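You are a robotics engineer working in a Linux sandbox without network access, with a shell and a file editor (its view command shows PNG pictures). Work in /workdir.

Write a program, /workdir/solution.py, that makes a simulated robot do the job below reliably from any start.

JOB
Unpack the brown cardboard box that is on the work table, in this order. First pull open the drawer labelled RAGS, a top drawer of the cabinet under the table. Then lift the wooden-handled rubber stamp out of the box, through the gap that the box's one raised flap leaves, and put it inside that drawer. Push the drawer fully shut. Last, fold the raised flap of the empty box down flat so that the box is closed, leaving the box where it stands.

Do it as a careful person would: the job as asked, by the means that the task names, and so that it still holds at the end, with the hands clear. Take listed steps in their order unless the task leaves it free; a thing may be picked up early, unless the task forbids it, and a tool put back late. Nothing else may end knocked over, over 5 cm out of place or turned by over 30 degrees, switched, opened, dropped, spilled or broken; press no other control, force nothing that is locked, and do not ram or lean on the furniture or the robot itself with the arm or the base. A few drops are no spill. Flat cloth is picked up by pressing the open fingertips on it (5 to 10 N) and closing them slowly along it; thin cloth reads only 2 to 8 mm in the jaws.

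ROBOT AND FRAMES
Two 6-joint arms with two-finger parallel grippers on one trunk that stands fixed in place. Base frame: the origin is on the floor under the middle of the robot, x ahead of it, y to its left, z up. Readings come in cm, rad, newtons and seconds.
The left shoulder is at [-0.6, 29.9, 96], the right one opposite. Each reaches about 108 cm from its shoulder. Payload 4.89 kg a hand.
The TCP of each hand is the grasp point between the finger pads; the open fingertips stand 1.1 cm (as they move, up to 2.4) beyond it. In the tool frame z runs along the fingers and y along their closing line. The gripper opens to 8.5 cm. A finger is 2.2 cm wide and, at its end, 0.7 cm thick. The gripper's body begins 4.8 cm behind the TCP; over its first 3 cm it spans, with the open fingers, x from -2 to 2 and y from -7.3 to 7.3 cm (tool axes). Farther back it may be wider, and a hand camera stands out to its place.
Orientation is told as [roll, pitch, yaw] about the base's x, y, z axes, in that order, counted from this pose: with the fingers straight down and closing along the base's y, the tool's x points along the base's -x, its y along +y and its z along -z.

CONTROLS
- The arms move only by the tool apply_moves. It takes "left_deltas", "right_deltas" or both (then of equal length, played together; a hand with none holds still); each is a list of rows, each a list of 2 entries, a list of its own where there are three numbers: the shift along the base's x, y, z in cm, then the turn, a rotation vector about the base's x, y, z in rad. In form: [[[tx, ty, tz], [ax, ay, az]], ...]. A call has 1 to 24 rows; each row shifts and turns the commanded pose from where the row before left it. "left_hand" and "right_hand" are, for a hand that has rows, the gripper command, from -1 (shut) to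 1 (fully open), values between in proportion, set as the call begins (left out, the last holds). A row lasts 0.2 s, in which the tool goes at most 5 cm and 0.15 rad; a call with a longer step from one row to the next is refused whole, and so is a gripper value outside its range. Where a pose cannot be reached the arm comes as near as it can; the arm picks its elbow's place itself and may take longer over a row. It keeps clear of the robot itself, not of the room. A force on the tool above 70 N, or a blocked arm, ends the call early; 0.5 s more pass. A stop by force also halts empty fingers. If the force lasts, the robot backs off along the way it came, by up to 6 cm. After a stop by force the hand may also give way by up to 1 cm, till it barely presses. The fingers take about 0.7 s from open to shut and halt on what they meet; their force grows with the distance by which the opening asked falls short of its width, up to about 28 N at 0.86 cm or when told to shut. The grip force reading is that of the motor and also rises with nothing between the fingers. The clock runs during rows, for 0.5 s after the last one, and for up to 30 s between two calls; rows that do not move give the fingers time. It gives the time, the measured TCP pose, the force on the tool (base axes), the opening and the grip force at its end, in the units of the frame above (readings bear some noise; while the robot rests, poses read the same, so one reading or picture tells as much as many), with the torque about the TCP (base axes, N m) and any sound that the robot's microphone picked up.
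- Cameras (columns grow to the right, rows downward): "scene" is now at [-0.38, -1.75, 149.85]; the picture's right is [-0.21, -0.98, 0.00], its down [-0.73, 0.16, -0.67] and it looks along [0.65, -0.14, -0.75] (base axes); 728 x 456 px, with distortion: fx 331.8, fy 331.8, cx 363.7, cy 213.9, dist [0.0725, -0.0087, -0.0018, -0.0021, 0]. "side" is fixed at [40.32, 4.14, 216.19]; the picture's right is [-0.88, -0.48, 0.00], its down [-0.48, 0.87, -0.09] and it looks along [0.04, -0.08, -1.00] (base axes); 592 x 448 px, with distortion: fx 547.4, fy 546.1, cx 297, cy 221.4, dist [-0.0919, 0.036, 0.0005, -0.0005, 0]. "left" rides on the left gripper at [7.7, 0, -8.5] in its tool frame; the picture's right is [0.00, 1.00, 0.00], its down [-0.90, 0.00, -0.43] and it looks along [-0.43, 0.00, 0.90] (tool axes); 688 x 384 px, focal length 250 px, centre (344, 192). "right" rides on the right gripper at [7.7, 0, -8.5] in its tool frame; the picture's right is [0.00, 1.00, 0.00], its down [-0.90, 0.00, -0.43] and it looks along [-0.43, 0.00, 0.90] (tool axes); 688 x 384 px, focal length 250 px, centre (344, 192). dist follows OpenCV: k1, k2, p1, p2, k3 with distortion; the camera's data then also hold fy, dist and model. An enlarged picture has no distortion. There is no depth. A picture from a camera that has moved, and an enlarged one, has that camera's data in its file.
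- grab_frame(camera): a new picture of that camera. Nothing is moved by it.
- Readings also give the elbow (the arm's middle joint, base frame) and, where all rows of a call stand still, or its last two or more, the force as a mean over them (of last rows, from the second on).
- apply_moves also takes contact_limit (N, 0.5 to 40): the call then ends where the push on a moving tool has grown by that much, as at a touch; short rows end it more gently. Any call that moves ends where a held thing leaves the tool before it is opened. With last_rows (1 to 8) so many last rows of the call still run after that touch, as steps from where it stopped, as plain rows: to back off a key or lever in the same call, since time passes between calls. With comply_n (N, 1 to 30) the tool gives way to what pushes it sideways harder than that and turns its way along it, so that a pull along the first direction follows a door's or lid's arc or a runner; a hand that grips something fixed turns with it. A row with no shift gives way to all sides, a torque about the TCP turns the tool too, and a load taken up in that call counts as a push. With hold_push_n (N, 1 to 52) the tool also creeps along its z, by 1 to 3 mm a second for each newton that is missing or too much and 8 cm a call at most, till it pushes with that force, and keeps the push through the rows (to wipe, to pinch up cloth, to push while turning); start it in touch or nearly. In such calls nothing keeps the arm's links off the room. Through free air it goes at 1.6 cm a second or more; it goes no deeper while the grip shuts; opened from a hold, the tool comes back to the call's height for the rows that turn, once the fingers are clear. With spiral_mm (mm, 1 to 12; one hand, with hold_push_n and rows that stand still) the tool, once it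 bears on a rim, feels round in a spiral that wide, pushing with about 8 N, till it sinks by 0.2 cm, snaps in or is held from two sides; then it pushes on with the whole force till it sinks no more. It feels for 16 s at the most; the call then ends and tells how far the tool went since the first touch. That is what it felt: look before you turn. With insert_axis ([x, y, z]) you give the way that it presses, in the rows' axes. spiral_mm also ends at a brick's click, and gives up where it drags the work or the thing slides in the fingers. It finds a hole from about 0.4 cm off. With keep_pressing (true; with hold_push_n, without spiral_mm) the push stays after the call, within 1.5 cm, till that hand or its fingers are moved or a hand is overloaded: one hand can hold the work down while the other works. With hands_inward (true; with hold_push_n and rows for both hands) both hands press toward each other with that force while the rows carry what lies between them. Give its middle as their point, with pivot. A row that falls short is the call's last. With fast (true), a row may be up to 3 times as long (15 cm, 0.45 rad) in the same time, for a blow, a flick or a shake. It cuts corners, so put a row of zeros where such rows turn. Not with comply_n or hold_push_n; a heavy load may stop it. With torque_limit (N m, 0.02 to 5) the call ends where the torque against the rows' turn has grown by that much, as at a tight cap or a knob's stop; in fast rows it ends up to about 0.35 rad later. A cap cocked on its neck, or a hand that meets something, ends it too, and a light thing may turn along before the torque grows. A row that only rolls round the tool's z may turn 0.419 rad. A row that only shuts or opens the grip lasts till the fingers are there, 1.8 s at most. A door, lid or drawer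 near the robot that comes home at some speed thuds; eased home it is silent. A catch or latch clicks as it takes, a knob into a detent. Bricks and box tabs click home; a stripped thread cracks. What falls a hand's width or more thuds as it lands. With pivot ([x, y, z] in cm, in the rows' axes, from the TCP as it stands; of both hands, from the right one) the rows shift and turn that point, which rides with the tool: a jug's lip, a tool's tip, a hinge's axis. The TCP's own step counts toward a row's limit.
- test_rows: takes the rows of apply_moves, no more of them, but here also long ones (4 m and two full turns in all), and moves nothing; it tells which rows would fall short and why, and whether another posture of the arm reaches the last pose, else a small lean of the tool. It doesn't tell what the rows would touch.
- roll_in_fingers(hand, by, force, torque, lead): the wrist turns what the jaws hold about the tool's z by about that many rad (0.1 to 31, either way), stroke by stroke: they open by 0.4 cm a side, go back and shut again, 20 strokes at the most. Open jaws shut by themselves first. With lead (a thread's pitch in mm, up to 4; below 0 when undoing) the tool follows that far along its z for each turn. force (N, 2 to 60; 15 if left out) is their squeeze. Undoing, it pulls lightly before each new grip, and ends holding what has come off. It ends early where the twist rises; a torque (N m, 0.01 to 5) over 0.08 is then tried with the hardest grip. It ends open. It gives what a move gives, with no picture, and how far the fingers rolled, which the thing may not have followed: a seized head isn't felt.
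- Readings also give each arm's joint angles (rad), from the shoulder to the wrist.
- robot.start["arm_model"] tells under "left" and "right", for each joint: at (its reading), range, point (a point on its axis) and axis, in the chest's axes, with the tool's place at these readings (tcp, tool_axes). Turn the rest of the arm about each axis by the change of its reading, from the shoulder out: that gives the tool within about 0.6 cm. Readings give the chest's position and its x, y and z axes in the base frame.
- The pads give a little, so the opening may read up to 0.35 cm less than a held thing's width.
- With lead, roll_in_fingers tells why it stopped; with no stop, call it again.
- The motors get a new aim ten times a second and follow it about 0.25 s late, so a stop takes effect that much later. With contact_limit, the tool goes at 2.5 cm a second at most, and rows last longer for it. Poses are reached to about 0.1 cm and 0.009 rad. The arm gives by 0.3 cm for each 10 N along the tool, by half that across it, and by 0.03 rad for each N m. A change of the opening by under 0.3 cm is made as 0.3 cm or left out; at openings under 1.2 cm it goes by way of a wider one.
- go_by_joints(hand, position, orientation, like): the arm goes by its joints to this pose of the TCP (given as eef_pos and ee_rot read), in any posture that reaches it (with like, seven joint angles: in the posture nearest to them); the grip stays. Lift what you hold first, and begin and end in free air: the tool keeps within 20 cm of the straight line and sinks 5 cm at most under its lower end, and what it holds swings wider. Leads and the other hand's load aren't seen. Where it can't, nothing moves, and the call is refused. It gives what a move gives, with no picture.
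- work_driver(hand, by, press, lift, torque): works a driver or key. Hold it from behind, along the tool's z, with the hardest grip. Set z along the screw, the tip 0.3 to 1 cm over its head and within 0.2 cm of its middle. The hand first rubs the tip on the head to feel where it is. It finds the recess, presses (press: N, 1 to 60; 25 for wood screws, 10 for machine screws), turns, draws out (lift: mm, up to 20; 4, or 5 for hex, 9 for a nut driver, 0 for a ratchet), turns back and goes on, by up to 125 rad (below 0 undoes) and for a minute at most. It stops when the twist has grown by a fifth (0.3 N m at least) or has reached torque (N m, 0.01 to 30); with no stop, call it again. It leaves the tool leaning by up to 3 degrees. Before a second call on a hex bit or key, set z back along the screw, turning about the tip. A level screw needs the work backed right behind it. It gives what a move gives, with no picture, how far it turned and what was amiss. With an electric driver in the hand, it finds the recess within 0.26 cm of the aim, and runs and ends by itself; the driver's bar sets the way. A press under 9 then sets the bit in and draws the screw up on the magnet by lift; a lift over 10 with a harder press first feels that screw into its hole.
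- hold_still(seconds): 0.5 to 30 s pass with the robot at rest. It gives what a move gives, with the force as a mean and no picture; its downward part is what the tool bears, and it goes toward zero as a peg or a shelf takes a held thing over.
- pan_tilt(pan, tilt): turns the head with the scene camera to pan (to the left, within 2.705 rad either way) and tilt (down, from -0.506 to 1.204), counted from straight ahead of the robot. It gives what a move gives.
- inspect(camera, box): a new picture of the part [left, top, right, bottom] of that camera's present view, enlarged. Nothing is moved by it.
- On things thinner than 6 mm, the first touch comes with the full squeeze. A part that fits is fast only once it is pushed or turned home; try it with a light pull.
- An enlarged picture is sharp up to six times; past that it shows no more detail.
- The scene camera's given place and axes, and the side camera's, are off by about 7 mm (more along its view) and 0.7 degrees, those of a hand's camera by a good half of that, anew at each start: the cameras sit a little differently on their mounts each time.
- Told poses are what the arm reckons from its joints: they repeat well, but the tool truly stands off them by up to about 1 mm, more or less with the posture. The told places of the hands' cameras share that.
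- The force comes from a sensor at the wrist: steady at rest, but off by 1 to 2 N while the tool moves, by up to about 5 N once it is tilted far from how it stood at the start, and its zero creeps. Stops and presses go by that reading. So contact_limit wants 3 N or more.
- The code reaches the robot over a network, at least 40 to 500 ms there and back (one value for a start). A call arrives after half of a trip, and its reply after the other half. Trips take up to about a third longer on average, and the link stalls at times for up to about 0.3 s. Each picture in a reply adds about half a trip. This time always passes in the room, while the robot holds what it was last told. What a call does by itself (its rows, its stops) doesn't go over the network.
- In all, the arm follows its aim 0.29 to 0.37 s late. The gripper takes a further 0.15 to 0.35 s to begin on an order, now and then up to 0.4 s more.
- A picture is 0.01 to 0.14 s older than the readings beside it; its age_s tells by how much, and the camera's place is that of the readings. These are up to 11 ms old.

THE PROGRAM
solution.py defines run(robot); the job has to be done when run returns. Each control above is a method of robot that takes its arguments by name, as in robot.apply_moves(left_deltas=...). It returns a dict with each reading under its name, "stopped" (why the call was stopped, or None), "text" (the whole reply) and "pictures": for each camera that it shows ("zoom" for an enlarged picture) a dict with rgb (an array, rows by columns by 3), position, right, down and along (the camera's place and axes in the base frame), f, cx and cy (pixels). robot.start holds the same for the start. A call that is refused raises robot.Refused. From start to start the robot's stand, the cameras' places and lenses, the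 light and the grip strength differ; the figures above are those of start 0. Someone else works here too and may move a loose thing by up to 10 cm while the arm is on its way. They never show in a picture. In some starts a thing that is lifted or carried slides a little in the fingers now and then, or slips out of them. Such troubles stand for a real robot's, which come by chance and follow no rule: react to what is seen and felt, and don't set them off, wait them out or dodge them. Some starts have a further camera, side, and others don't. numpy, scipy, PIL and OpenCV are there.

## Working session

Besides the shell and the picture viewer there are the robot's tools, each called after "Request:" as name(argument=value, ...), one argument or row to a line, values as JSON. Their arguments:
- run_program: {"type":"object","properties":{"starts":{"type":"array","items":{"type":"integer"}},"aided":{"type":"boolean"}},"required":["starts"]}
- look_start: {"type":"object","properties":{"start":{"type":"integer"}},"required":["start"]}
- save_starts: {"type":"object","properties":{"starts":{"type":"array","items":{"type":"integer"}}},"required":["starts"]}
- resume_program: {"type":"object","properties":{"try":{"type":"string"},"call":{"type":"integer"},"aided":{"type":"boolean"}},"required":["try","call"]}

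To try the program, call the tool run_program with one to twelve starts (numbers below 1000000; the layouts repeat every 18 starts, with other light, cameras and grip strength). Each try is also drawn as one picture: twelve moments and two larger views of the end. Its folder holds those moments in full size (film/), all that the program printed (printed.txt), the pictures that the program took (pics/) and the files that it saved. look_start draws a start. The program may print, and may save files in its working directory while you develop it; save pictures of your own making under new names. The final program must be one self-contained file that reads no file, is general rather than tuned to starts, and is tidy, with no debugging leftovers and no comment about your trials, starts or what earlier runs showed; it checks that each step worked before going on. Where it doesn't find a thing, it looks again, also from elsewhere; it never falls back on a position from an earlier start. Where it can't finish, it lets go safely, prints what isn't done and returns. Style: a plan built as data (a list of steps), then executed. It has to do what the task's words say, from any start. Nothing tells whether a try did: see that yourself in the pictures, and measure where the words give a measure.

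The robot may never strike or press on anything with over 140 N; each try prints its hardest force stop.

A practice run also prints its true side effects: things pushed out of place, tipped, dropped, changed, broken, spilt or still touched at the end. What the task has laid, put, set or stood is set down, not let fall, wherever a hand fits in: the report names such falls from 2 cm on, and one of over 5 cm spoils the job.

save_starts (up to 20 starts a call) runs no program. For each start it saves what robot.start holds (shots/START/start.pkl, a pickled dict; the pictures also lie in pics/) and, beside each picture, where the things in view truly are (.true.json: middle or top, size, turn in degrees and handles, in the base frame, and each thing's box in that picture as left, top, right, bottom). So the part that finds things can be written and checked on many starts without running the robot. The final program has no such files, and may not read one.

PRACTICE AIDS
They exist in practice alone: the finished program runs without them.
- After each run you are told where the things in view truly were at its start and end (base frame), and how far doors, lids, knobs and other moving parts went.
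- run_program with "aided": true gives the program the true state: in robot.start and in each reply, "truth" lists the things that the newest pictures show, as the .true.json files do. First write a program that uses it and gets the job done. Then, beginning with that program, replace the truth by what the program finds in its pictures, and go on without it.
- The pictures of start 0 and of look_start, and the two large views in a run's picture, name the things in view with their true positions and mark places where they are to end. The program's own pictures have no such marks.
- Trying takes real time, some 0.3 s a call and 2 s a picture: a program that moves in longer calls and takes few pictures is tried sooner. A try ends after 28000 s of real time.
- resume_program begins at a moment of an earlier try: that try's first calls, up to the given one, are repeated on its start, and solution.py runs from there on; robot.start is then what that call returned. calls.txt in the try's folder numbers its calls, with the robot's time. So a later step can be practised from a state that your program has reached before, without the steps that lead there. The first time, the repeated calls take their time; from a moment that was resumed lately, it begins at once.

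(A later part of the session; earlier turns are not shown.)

Request:
run_program(
  starts=[47,48,49,50,51,52,53,54,55,56,57,58],
)

```text
start 47: the program ran to its end; ended at 183 s after 81 calls; force stops 0; side effects: none; picture: runs/042_start47/film.png
truly, at the start (base frame, cm): rag drawer middle [74.4, 5.5, 80.0], slid to 0.0 (shut 0.0, open 40.0); rubber stamp middle [74.0, 4.0, 98.5], turned 0.0 degrees; cardboard box front flap middle [66.1, 4.0, 112.2], turned to 6.0 degrees (shut -90.0, open 60.0)
truly, at the end (base frame, cm): rag drawer middle [74.4, 5.5, 80.0], slid to 0.0 (shut 0.0, open 40.0); rubber stamp middle [70.3, 3.6, 79.6], turned 0.0 degrees; cardboard box front flap middle [73.4, 4.0, 105.7], turned to -90.0 degrees (shut -90.0, open 60.0)
truly, parts that move: rag drawer slides from 0 (shut) to 400 (open) mm: 0 at the start, 0 to 218.9 on the way, 0 at the end; cardboard box front flap turns from -90 (shut) to 60 (open) degrees: 6 at the start, -90 to 6 on the way, -90 at the end; cardboard box left flap turns from -90 (shut) to 60 (open) degrees: -90 at the start, -90 to -90 on the way, -90 at the end; cardboard box right flap turns from -90 (shut) to 60 (open) degrees: -90 at the start, -90 to -90 on the way, -90 at the end; cardboard box back flap turns from -90 (shut) to 60 (open) degrees: -90 at the start, -90 to -90 on the way, -90 at the end; card drawer slides from 0 (shut) to 400 (open) mm: 0 at the start, 0 to 0 on the way, 0 at the end; kitchen scale tare button slides from 0 (shut) to 2 (open) mm: -0 at the start, -0 to -0 on the way, -0 at the end
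The job is done.

start 48: the program ran to its end; ended at 185 s after 83 calls; force stops 0; side effects: none; picture: runs/042_start48/film.png
truly, at the start (base frame, cm): rag drawer middle [69.4, -4.5, 80.0], slid to 0.0 (shut 0.0, open 40.0); rubber stamp middle [69.0, -6.0, 98.5], turned 0.0 degrees; cardboard box front flap middle [61.1, -6.0, 112.2], turned to 6.0 degrees (shut -90.0, open 60.0)
truly, at the end (base frame, cm): rag drawer middle [69.4, -4.5, 80.0], slid to 0.0 (shut 0.0, open 40.0); rubber stamp middle [65.2, -5.2, 79.8], turned 3.0 degrees; cardboard box front flap middle [68.4, -6.0, 105.7], turned to -90.0 degrees (shut -90.0, open 60.0)
truly, parts that move: rag drawer slides from 0 (shut) to 400 (open) mm: 0 at the start, 0 to 218.5 on the way, 0 at the end; cardboard box front flap turns from -90 (shut) to 60 (open) degrees: 6 at the start, -90 to 6 on the way, -90 at the end; cardboard box left flap turns from -90 (shut) to 60 (open) degrees: -90 at the start, -90 to -90 on the way, -90 at the end; cardboard box right flap turns from -90 (shut) to 60 (open) degrees: -90 at the start, -90 to -90 on the way, -90 at the end; cardboard box back flap turns from -90 (shut) to 60 (open) degrees: -90 at the start, -90 to -90 on the way, -90 at the end; card drawer slides from 0 (shut) to 400 (open) mm: 0 at the start, 0 to 0 on the way, 0 at the end
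The job is done.

start 49: the program ran to its end; ended at 182 s after 80 calls; force stops 0; side effects: none; picture: runs/042_start49/film.png
truly, at the start (base frame, cm): rag drawer middle [64.4, -4.5, 80.0], slid to 0.0 (shut 0.0, open 40.0); rubber stamp middle [64.0, -6.0, 98.5], turned 0.0 degrees; cardboard box front flap middle [56.1, -6.0, 112.2], turned to 6.0 degrees (shut -90.0, open 60.0); cardboard box left flap middle [70.0, 5.6, 105.2], turned to -90.0 degrees (shut -90.0, open 60.0)
truly, at the end (base frame, cm): rag drawer middle [64.4, -4.5, 80.0], slid to 0.0 (shut 0.0, open 40.0); rubber stamp middle [60.1, -4.8, 79.6], turned 2.0 degrees; cardboard box front flap middle [63.4, -6.0, 105.7], turned to -90.0 degrees (shut -90.0, open 60.0)
truly, parts that move: rag drawer slides from 0 (shut) to 400 (open) mm: 0 at the start, 0 to 218.3 on the way, 0 at the end; cardboard box front flap turns from -90 (shut) to 60 (open) degrees: 6 at the start, -90 to 6 on the way, -90 at the end; cardboard box left flap turns from -90 (shut) to 60 (open) degrees: -90 at the start, -90 to -90 on the way, -90 at the end; cardboard box right flap turns from -90 (shut) to 60 (open) degrees: -90 at the start, -90 to -90 on the way, -90 at the end; cardboard box back flap turns from -90 (shut) to 60 (open) degrees: -90 at the start, -90 to -90 on the way, -90 at the end; card drawer slides from 0 (shut) to 400 (open) mm: 0 at the start, 0 to 0 on the way, 0 at the end
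The job is done.

start 50: the program ran to its end; ended at 192 s after 80 calls; force stops 0; side effects: none; picture: runs/042_start50/film.png
truly, at the start (base frame, cm): rag drawer middle [74.4, -4.5, 80.0], slid to 0.0 (shut 0.0, open 40.0); rubber stamp middle [74.0, -6.0, 98.5], turned 0.0 degrees; cardboard box front flap middle [66.1, -6.0, 112.2], turned to 6.0 degrees (shut -90.0, open 60.0)
truly, at the end (base frame, cm): rag drawer middle [74.4, -4.5, 80.0], slid to 0.0 (shut 0.0, open 40.0); rubber stamp middle [70.2, -4.6, 79.6], turned 1.0 degrees; cardboard box front flap middle [73.4, -6.0, 105.7], turned to -90.0 degrees (shut -90.0, open 60.0)
truly, parts that move: rag drawer slides from 0 (shut) to 400 (open) mm: 0 at the start, 0 to 219.4 on the way, 0 at the end; cardboard box front flap turns from -90 (shut) to 60 (open) degrees: 6 at the start, -90 to 6 on the way, -90 at the end; cardboard box left flap turns from -90 (shut) to 60 (open) degrees: -90 at the start, -90 to -90 on the way, -90 at the end; cardboard box right flap turns from -90 (shut) to 60 (open) degrees: -90 at the start, -90 to -90 on the way, -90 at the end; cardboard box back flap turns from -90 (shut) to 60 (open) degrees: -90 at the start, -90 to -90 on the way, -90 at the end; card drawer slides from 0 (shut) to 400 (open) mm: 0 at the start, 0 to 0 on the way, 0 at the end
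The job is done.

start 51: the program ran to its end; ended at 186 s after 82 calls; force stops 0; side effects: none; picture: runs/042_start51/film.png
truly, at the start (base frame, cm): rag drawer middle [74.4, 5.5, 80.0], slid to 0.0 (shut 0.0, open 40.0); rubber stamp middle [74.0, 4.0, 98.5], turned 0.0 degrees; cardboard box front flap middle [66.1, 4.0, 112.2], turned to 6.0 degrees (shut -90.0, open 60.0)
truly, at the end (base frame, cm): rag drawer middle [74.4, 5.5, 80.0], slid to 0.0 (shut 0.0, open 40.0); rubber stamp middle [70.0, 3.5, 79.8], turned -3.0 degrees; cardboard box front flap middle [73.4, 4.0, 105.7], turned to -90.0 degrees (shut -90.0, open 60.0)
truly, parts that move: rag drawer slides from 0 (shut) to 400 (open) mm: 0 at the start, 0 to 219 on the way, 0 at the end; cardboard box front flap turns from -90 (shut) to 60 (open) degrees: 6 at the start, -90 to 6 on the way, -90 at the end; cardboard box left flap turns from -90 (shut) to 60 (open) degrees: -90 at the start, -90 to -90 on the way, -90 at the end; cardboard box right flap turns from -90 (shut) to 60 (open) degrees: -90 at the start, -90 to -90 on the way, -90 at the end; cardboard box back flap turns from -90 (shut) to 60 (open) degrees: -90 at the start, -90 to -90 on the way, -90 at the end; card drawer slides from 0 (shut) to 400 (open) mm: 0 at the start, 0 to 0 on the way, 0 at the end
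The job is done.

start 52: the program ran to its end; ended at 178 s after 81 calls; force stops 0; side effects: none; picture: runs/042_start52/film.png
truly, at the start (base frame, cm): rag drawer middle [74.4, -4.5, 80.0], slid to 0.0 (shut 0.0, open 40.0); rubber stamp middle [74.0, -6.0, 98.5], turned 0.0 degrees; cardboard box front flap middle [66.1, -6.0, 112.2], turned to 6.0 degrees (shut -90.0, open 60.0)
truly, at the end (base frame, cm): rag drawer middle [74.4, -4.5, 80.0], slid to 0.0 (shut 0.0, open 40.0); rubber stamp middle [70.3, -4.7, 79.6], turned 1.0 degrees; cardboard box front flap middle [73.4, -6.0, 105.7], turned to -90.0 degrees (shut -90.0, open 60.0)
truly, parts that move: rag drawer slides from 0 (shut) to 400 (open) mm: 0 at the start, 0 to 218.9 on the way, 0 at the end; cardboard box front flap turns from -90 (shut) to 60 (open) degrees: 6 at the start, -90 to 6 on the way, -90 at the end; cardboard box left flap turns from -90 (shut) to 60 (open) degrees: -90 at the start, -90 to -90 on the way, -90 at the end; cardboard box right flap turns from -90 (shut) to 60 (open) degrees: -90 at the start, -90 to -90 on the way, -90 at the end; cardboard box back flap turns from -90 (shut) to 60 (open) degrees: -90 at the start, -90 to -90 on the way, -90 at the end; card drawer slides from 0 (shut) to 400 (open) mm: 0 at the start, 0 to 0 on the way, 0 at the end; kitchen scale tare button slides from 0 (shut) to 2 (open) mm: -0 at the start, -0 to -0 on the way, -0 at the end
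The job is done.

start 53: the program ran to its end; ended at 198 s after 82 calls; force stops 0; side effects: none; picture: runs/042_start53/film.png
truly, at the start (base frame, cm): rag drawer middle [74.4, 5.5, 80.0], slid to 0.0 (shut 0.0, open 40.0); rubber stamp middle [74.0, 4.0, 98.5], turned 0.0 degrees; cardboard box front flap middle [66.1, 4.0, 112.2], turned to 6.0 degrees (shut -90.0, open 60.0)
truly, at the end (base frame, cm): rag drawer middle [74.4, 5.5, 80.0], slid to -0.0 (shut 0.0, open 40.0); rubber stamp middle [70.3, 3.6, 79.6], turned 0.0 degrees; cardboard box front flap middle [73.3, 4.0, 105.7], turned to -90.0 degrees (shut -90.0, open 60.0)
truly, parts that move: rag drawer slides from 0 (shut) to 400 (open) mm: 0 at the start, 0 to 219 on the way, -0 at the end; cardboard box front flap turns from -90 (shut) to 60 (open) degrees: 6 at the start, -90 to 6 on the way, -90 at the end; cardboard box left flap turns from -90 (shut) to 60 (open) degrees: -90 at the start, -90 to -90 on the way, -90 at the end; cardboard box right flap turns from -90 (shut) to 60 (open) degrees: -90 at the start, -90 to -90 on the way, -90 at the end; cardboard box back flap turns from -90 (shut) to 60 (open) degrees: -90 at the start, -90 to -90 on the way, -90 at the end; card drawer slides from 0 (shut) to 400 (open) mm: 0 at the start, 0 to 0 on the way, 0 at the end
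The job is done.

start 54: the program ran to its end; ended at 212 s after 96 calls; force stops 0; side effects: none; picture: runs/042_start54/film.png
truly, at the start (base frame, cm): rag drawer middle [69.4, -4.5, 80.0], slid to 0.0 (shut 0.0, open 40.0); rubber stamp middle [69.0, -6.0, 98.5], turned 0.0 degrees; cardboard box front flap middle [61.1, -6.0, 112.2], turned to 6.0 degrees (shut -90.0, open 60.0); cardboard box right flap middle [75.0, -17.6, 105.2], turned to -90.0 degrees (shut -90.0, open 60.0)
truly, at the end (base frame, cm): rag drawer middle [69.4, -4.5, 80.0], slid to 0.0 (shut 0.0, open 40.0); rubber stamp middle [64.8, -4.9, 79.8], turned -14.0 degrees; cardboard box front flap middle [68.4, -6.0, 105.7], turned to -90.0 degrees (shut -90.0, open 60.0)
truly, parts that move: rag drawer slides from 0 (shut) to 400 (open) mm: 0 at the start, 0 to 219.2 on the way, 0 at the end; cardboard box front flap turns from -90 (shut) to 60 (open) degrees: 6 at the start, -90 to 6.4 on the way, -90 at the end; cardboard box right flap turns from -90 (shut) to 60 (open) degrees: -90 at the start, -90 to -90 on the way, -90 at the end; cardboard box left flap turns from -90 (shut) to 60 (open) degrees: -90 at the start, -90 to -90 on the way, -90 at the end; cardboard box back flap turns from -90 (shut) to 60 (open) degrees: -90 at the start, -90 to -90 on the way, -90 at the end; card drawer slides from 0 (shut) to 400 (open) mm: 0 at the start, 0 to 0 on the way, 0 at the end
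Trouble trying to lift the stamp out of the box: the stamp has slipped out of the fingers
The job is done.

start 55: the program ran to its end; ended at 179 s after 82 calls; force stops 0; side effects: none; picture: runs/042_start55/film.png
truly, at the start (base frame, cm): rag drawer middle [64.4, -4.5, 80.0], slid to 0.0 (shut 0.0, open 40.0); rubber stamp middle [64.0, -6.0, 98.5], turned 0.0 degrees; cardboard box front flap middle [56.1, -6.0, 112.2], turned to 6.0 degrees (shut -90.0, open 60.0); cardboard box left flap middle [70.0, 5.6, 105.2], turned to -90.0 degrees (shut -90.0, open 60.0)
truly, at the end (base frame, cm): rag drawer middle [64.4, -4.5, 80.0], slid to 0.0 (shut 0.0, open 40.0); rubber stamp middle [60.2, -4.9, 79.6], turned 1.0 degrees; cardboard box front flap middle [63.4, -6.0, 105.7], turned to -90.0 degrees (shut -90.0, open 60.0)
truly, parts that move: rag drawer slides from 0 (shut) to 400 (open) mm: 0 at the start, 0 to 219.3 on the way, 0 at the end; cardboard box front flap turns from -90 (shut) to 60 (open) degrees: 6 at the start, -90 to 6 on the way, -90 at the end; cardboard box left flap turns from -90 (shut) to 60 (open) degrees: -90 at the start, -90 to -90 on the way, -90 at the end; cardboard box right flap turns from -90 (shut) to 60 (open) degrees: -90 at the start, -90 to -90 on the way, -90 at the end; cardboard box back flap turns from -90 (shut) to 60 (open) degrees: -90 at the start, -90 to -90 on the way, -90 at the end; card drawer slides from 0 (shut) to 400 (open) mm: 0 at the start, 0 to 0 on the way, 0 at the end
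The job is done.

start 56: the program ran to its end; ended at 190 s after 81 calls; force stops 0; side effects: none; picture: runs/042_start56/film.png
truly, at the start (base frame, cm): rag drawer middle [74.4, -4.5, 80.0], slid to 0.0 (shut 0.0, open 40.0); rubber stamp middle [74.0, -6.0, 98.5], turned 0.0 degrees; cardboard box front flap middle [66.1, -6.0, 112.2], turned to 6.0 degrees (shut -90.0, open 60.0)
truly, at the end (base frame, cm): rag drawer middle [74.4, -4.5, 80.0], slid to 0.0 (shut 0.0, open 40.0); rubber stamp middle [70.3, -4.9, 79.6], turned 0.0 degrees; cardboard box front flap middle [73.4, -6.0, 105.7], turned to -90.0 degrees (shut -90.0, open 60.0)
truly, parts that move: rag drawer slides from 0 (shut) to 400 (open) mm: 0 at the start, 0 to 219.5 on the way, 0 at the end; cardboard box front flap turns from -90 (shut) to 60 (open) degrees: 6 at the start, -90 to 6 on the way, -90 at the end; cardboard box left flap turns from -90 (shut) to 60 (open) degrees: -90 at the start, -90 to -90 on the way, -90 at the end; cardboard box right flap turns from -90 (shut) to 60 (open) degrees: -90 at the start, -90 to -90 on the way, -90 at the end; cardboard box back flap turns from -90 (shut) to 60 (open) degrees: -90 at the start, -90 to -90 on the way, -90 at the end; card drawer slides from 0 (shut) to 400 (open) mm: 0 at the start, 0 to 0 on the way, 0 at the end
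The job is done.

start 57: the program ran to its end; ended at 179 s after 80 calls; force stops 0; side effects: none; picture: runs/042_start57/film.png
truly, at the start (base frame, cm): rag drawer middle [74.4, 5.5, 80.0], slid to 0.0 (shut 0.0, open 40.0); rubber stamp middle [74.0, 4.0, 98.5], turned 0.0 degrees; cardboard box front flap middle [66.1, 4.0, 112.2], turned to 6.0 degrees (shut -90.0, open 60.0)
truly, at the end (base frame, cm): rag drawer middle [74.4, 5.5, 80.0], slid to 0.0 (shut 0.0, open 40.0); rubber stamp middle [69.9, 4.3, 79.8], turned -4.0 degrees; cardboard box front flap middle [73.4, 4.0, 105.7], turned to -90.0 degrees (shut -90.0, open 60.0)
truly, parts that move: rag drawer slides from 0 (shut) to 400 (open) mm: 0 at the start, 0 to 218.6 on the way, 0 at the end; cardboard box front flap turns from -90 (shut) to 60 (open) degrees: 6 at the start, -90 to 6 on the way, -90 at the end; cardboard box left flap turns from -90 (shut) to 60 (open) degrees: -90 at the start, -90 to -90 on the way, -90 at the end; cardboard box right flap turns from -90 (shut) to 60 (open) degrees: -90 at the start, -90 to -90 on the way, -90 at the end; cardboard box back flap turns from -90 (shut) to 60 (open) degrees: -90 at the start, -90 to -90 on the way, -90 at the end; card drawer slides from 0 (shut) to 400 (open) mm: 0 at the start, 0 to 0 on the way, 0 at the end
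The job is done.

start 58: the program ran to its end; ended at 188 s after 80 calls; force stops 0; side effects: none; picture: runs/042_start58/film.png
truly, at the start (base frame, cm): rag drawer middle [69.4, -4.5, 80.0], slid to 0.0 (shut 0.0, open 40.0); rubber stamp middle [69.0, -6.0, 98.5], turned 0.0 degrees; cardboard box front flap middle [61.1, -6.0, 112.2], turned to 6.0 degrees (shut -90.0, open 60.0); cardboard box right flap middle [75.0, -17.6, 105.2], turned to -90.0 degrees (shut -90.0, open 60.0); cardboard box left flap middle [75.0, 5.6, 105.2], turned to -90.0 degrees (shut -90.0, open 60.0)
truly, at the end (base frame, cm): rag drawer middle [69.4, -4.5, 80.0], slid to 0.0 (shut 0.0, open 40.0); rubber stamp middle [64.9, -5.2, 79.8], turned 4.0 degrees; cardboard box front flap middle [68.4, -6.0, 105.7], turned to -90.0 degrees (shut -90.0, open 60.0)
truly, parts that move: rag drawer slides from 0 (shut) to 400 (open) mm: 0 at the start, 0 to 219.5 on the way, 0 at the end; cardboard box front flap turns from -90 (shut) to 60 (open) degrees: 6 at the start, -90 to 6.1 on the way, -90 at the end; cardboard box right flap turns from -90 (shut) to 60 (open) degrees: -90 at the start, -90 to -90 on the way, -90 at the end; cardboard box left flap turns from -90 (shut) to 60 (open) degrees: -90 at the start, -90 to -90 on the way, -90 at the end; cardboard box back flap turns from -90 (shut) to 60 (open) degrees: -90 at the start, -90 to -90 on the way, -90 at the end; card drawer slides from 0 (shut) to 400 (open) mm: 0 at the start, 0 to 0 on the way, 0 at the end
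The job is done.
```

View /workdir/runs/042_start54/film.png

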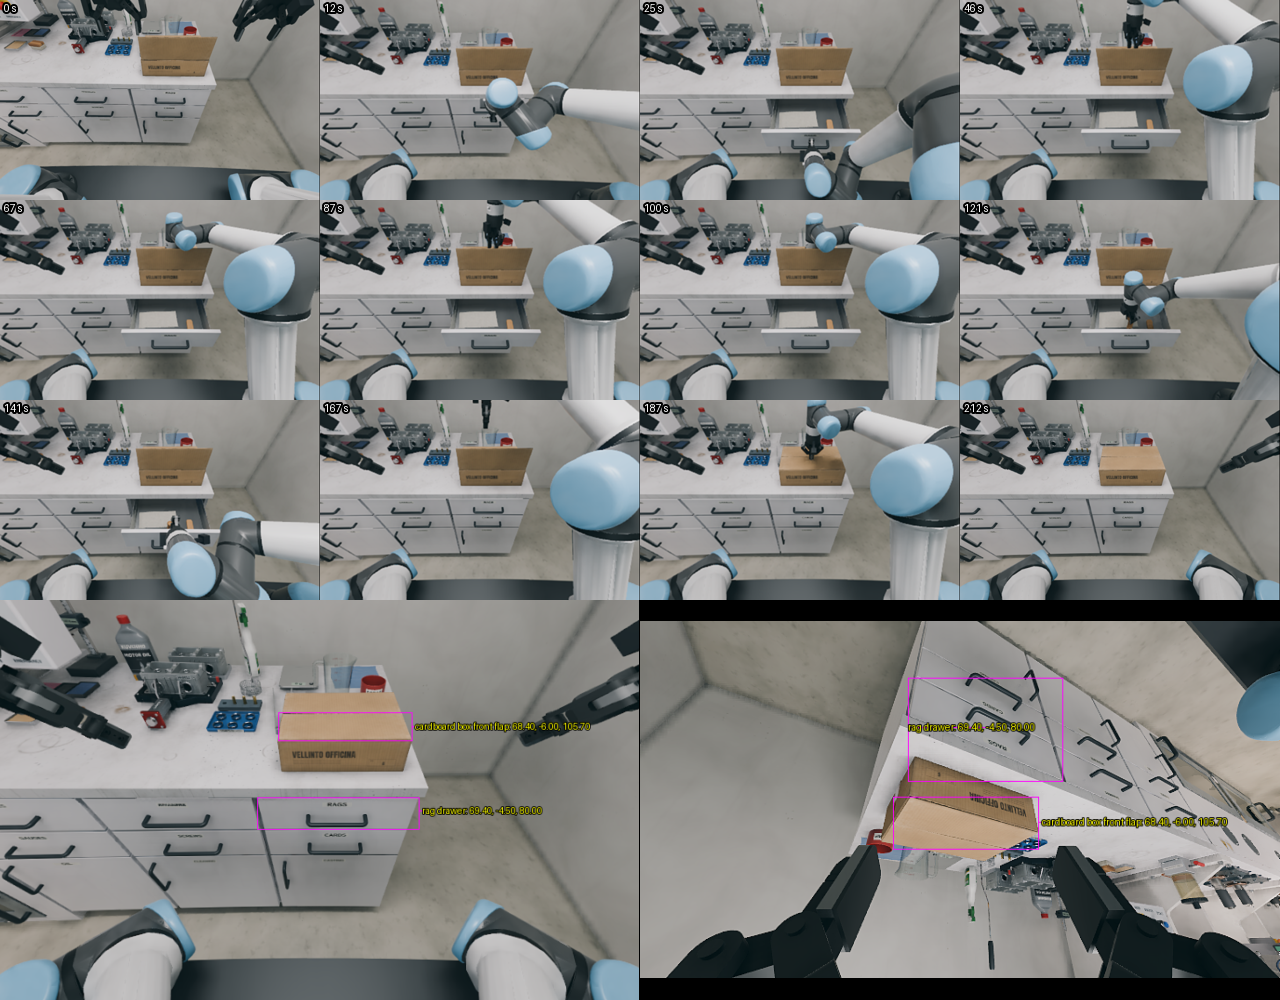

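View /workdir/runs/042_start57/film.png

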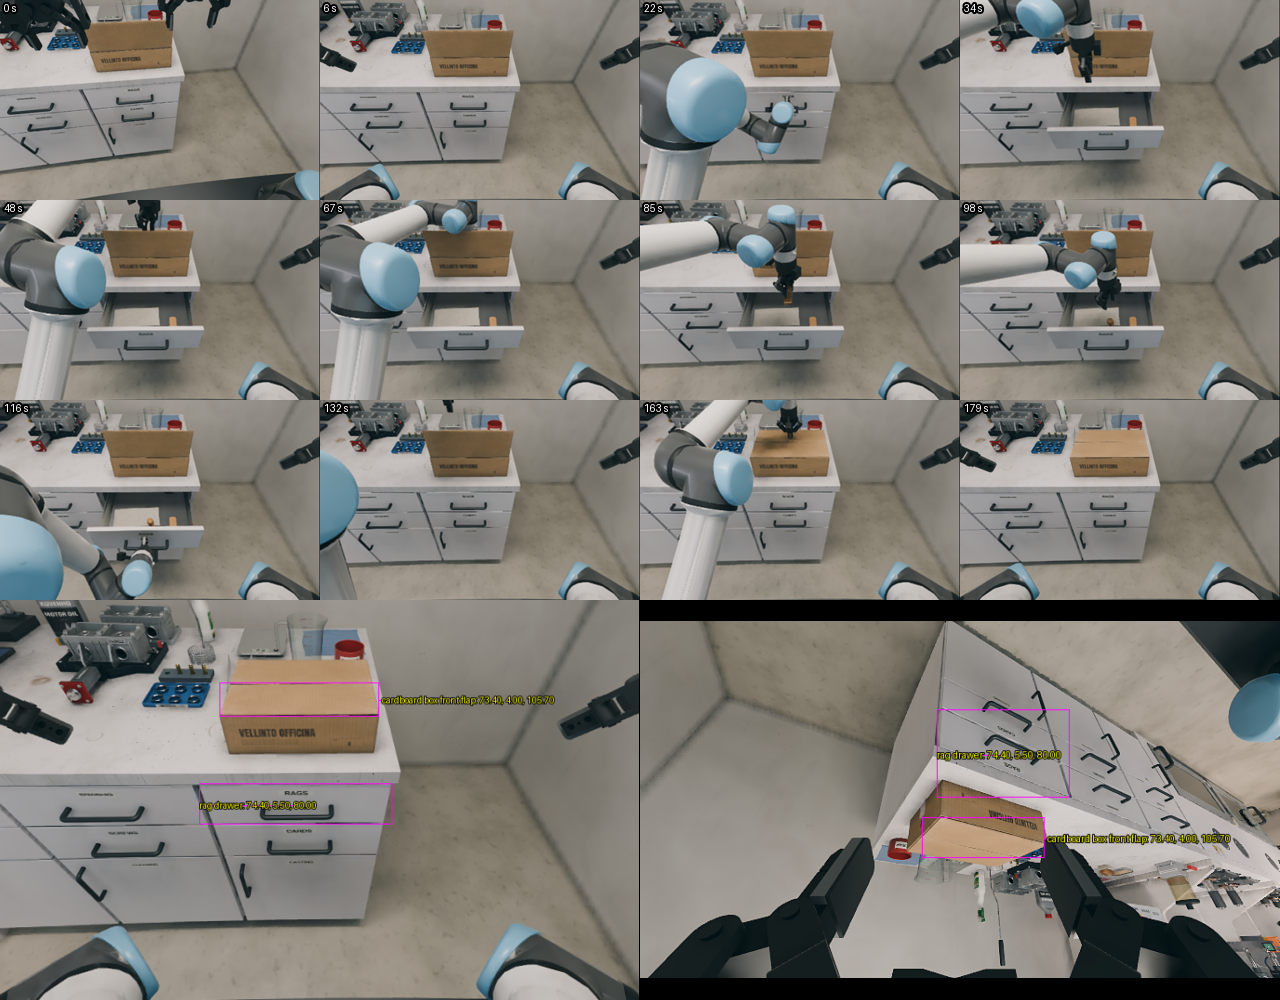

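```bash
cd /workdir; cp solution.py good_042.py; rm -rf /tmp/src_042; cp -r src /tmp/src_042; cmp solution.py runs/042_start54/solution.py && echo same; for s in 47 48 49 50 51 52 53 54 55 56 57 58; do echo "$s: $(cat runs/042_start$s/printed.txt | tr '\n' '|')"; done; sed -n 28,62p runs/042_start54/calls.txt | cut -c1-100 | tr '\n' ';'
```

```text
same
47: The job is done.|
48: The job is done.|
49: The job is done.|
50: The job is done.|
51: The job is done.|
52: The job is done.|
53: The job is done.|
54: Trouble trying to lift the stamp out of the box: the stamp has slipped out of the fingers|The job is done.|
55: The job is done.|
56: The job is done.|
57: The job is done.|
58: The job is done.|
28 50.2 s grab_frame;29 61.1 s apply_moves;30 63.8 s apply_moves;31 66.7 s apply_moves;32 69.4 s apply_moves;33 70.8 s apply_moves;34 72.7 s apply_moves;35 74.6 s apply_moves;36 77.1 s apply_moves;37 78.4 s apply_moves;38 78.5 s grab_frame;39 80.3 s apply_moves;40 80.4 s grab_frame;41 87.0 s apply_moves;42 87.0 s grab_frame;43 90.5 s apply_moves;44 90.6 s grab_frame;45 94.9 s apply_moves;46 97.6 s apply_moves;47 100.3 s apply_moves;48 103.0 s apply_moves;49 104.3 s apply_moves;50 106.4 s apply_moves;51 111.5 s apply_moves;52 113.4 s apply_moves;53 116.1 s apply_moves;54 118.8 s apply_moves;55 120.9 s apply_moves;56 125.1 s apply_moves;57 126.3 s apply_moves;58 129.0 s apply_moves;59 130.9 s apply_moves;60 132.6 s apply_moves;61 132.7 s grab_frame;62 134.2 s apply_moves;
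```

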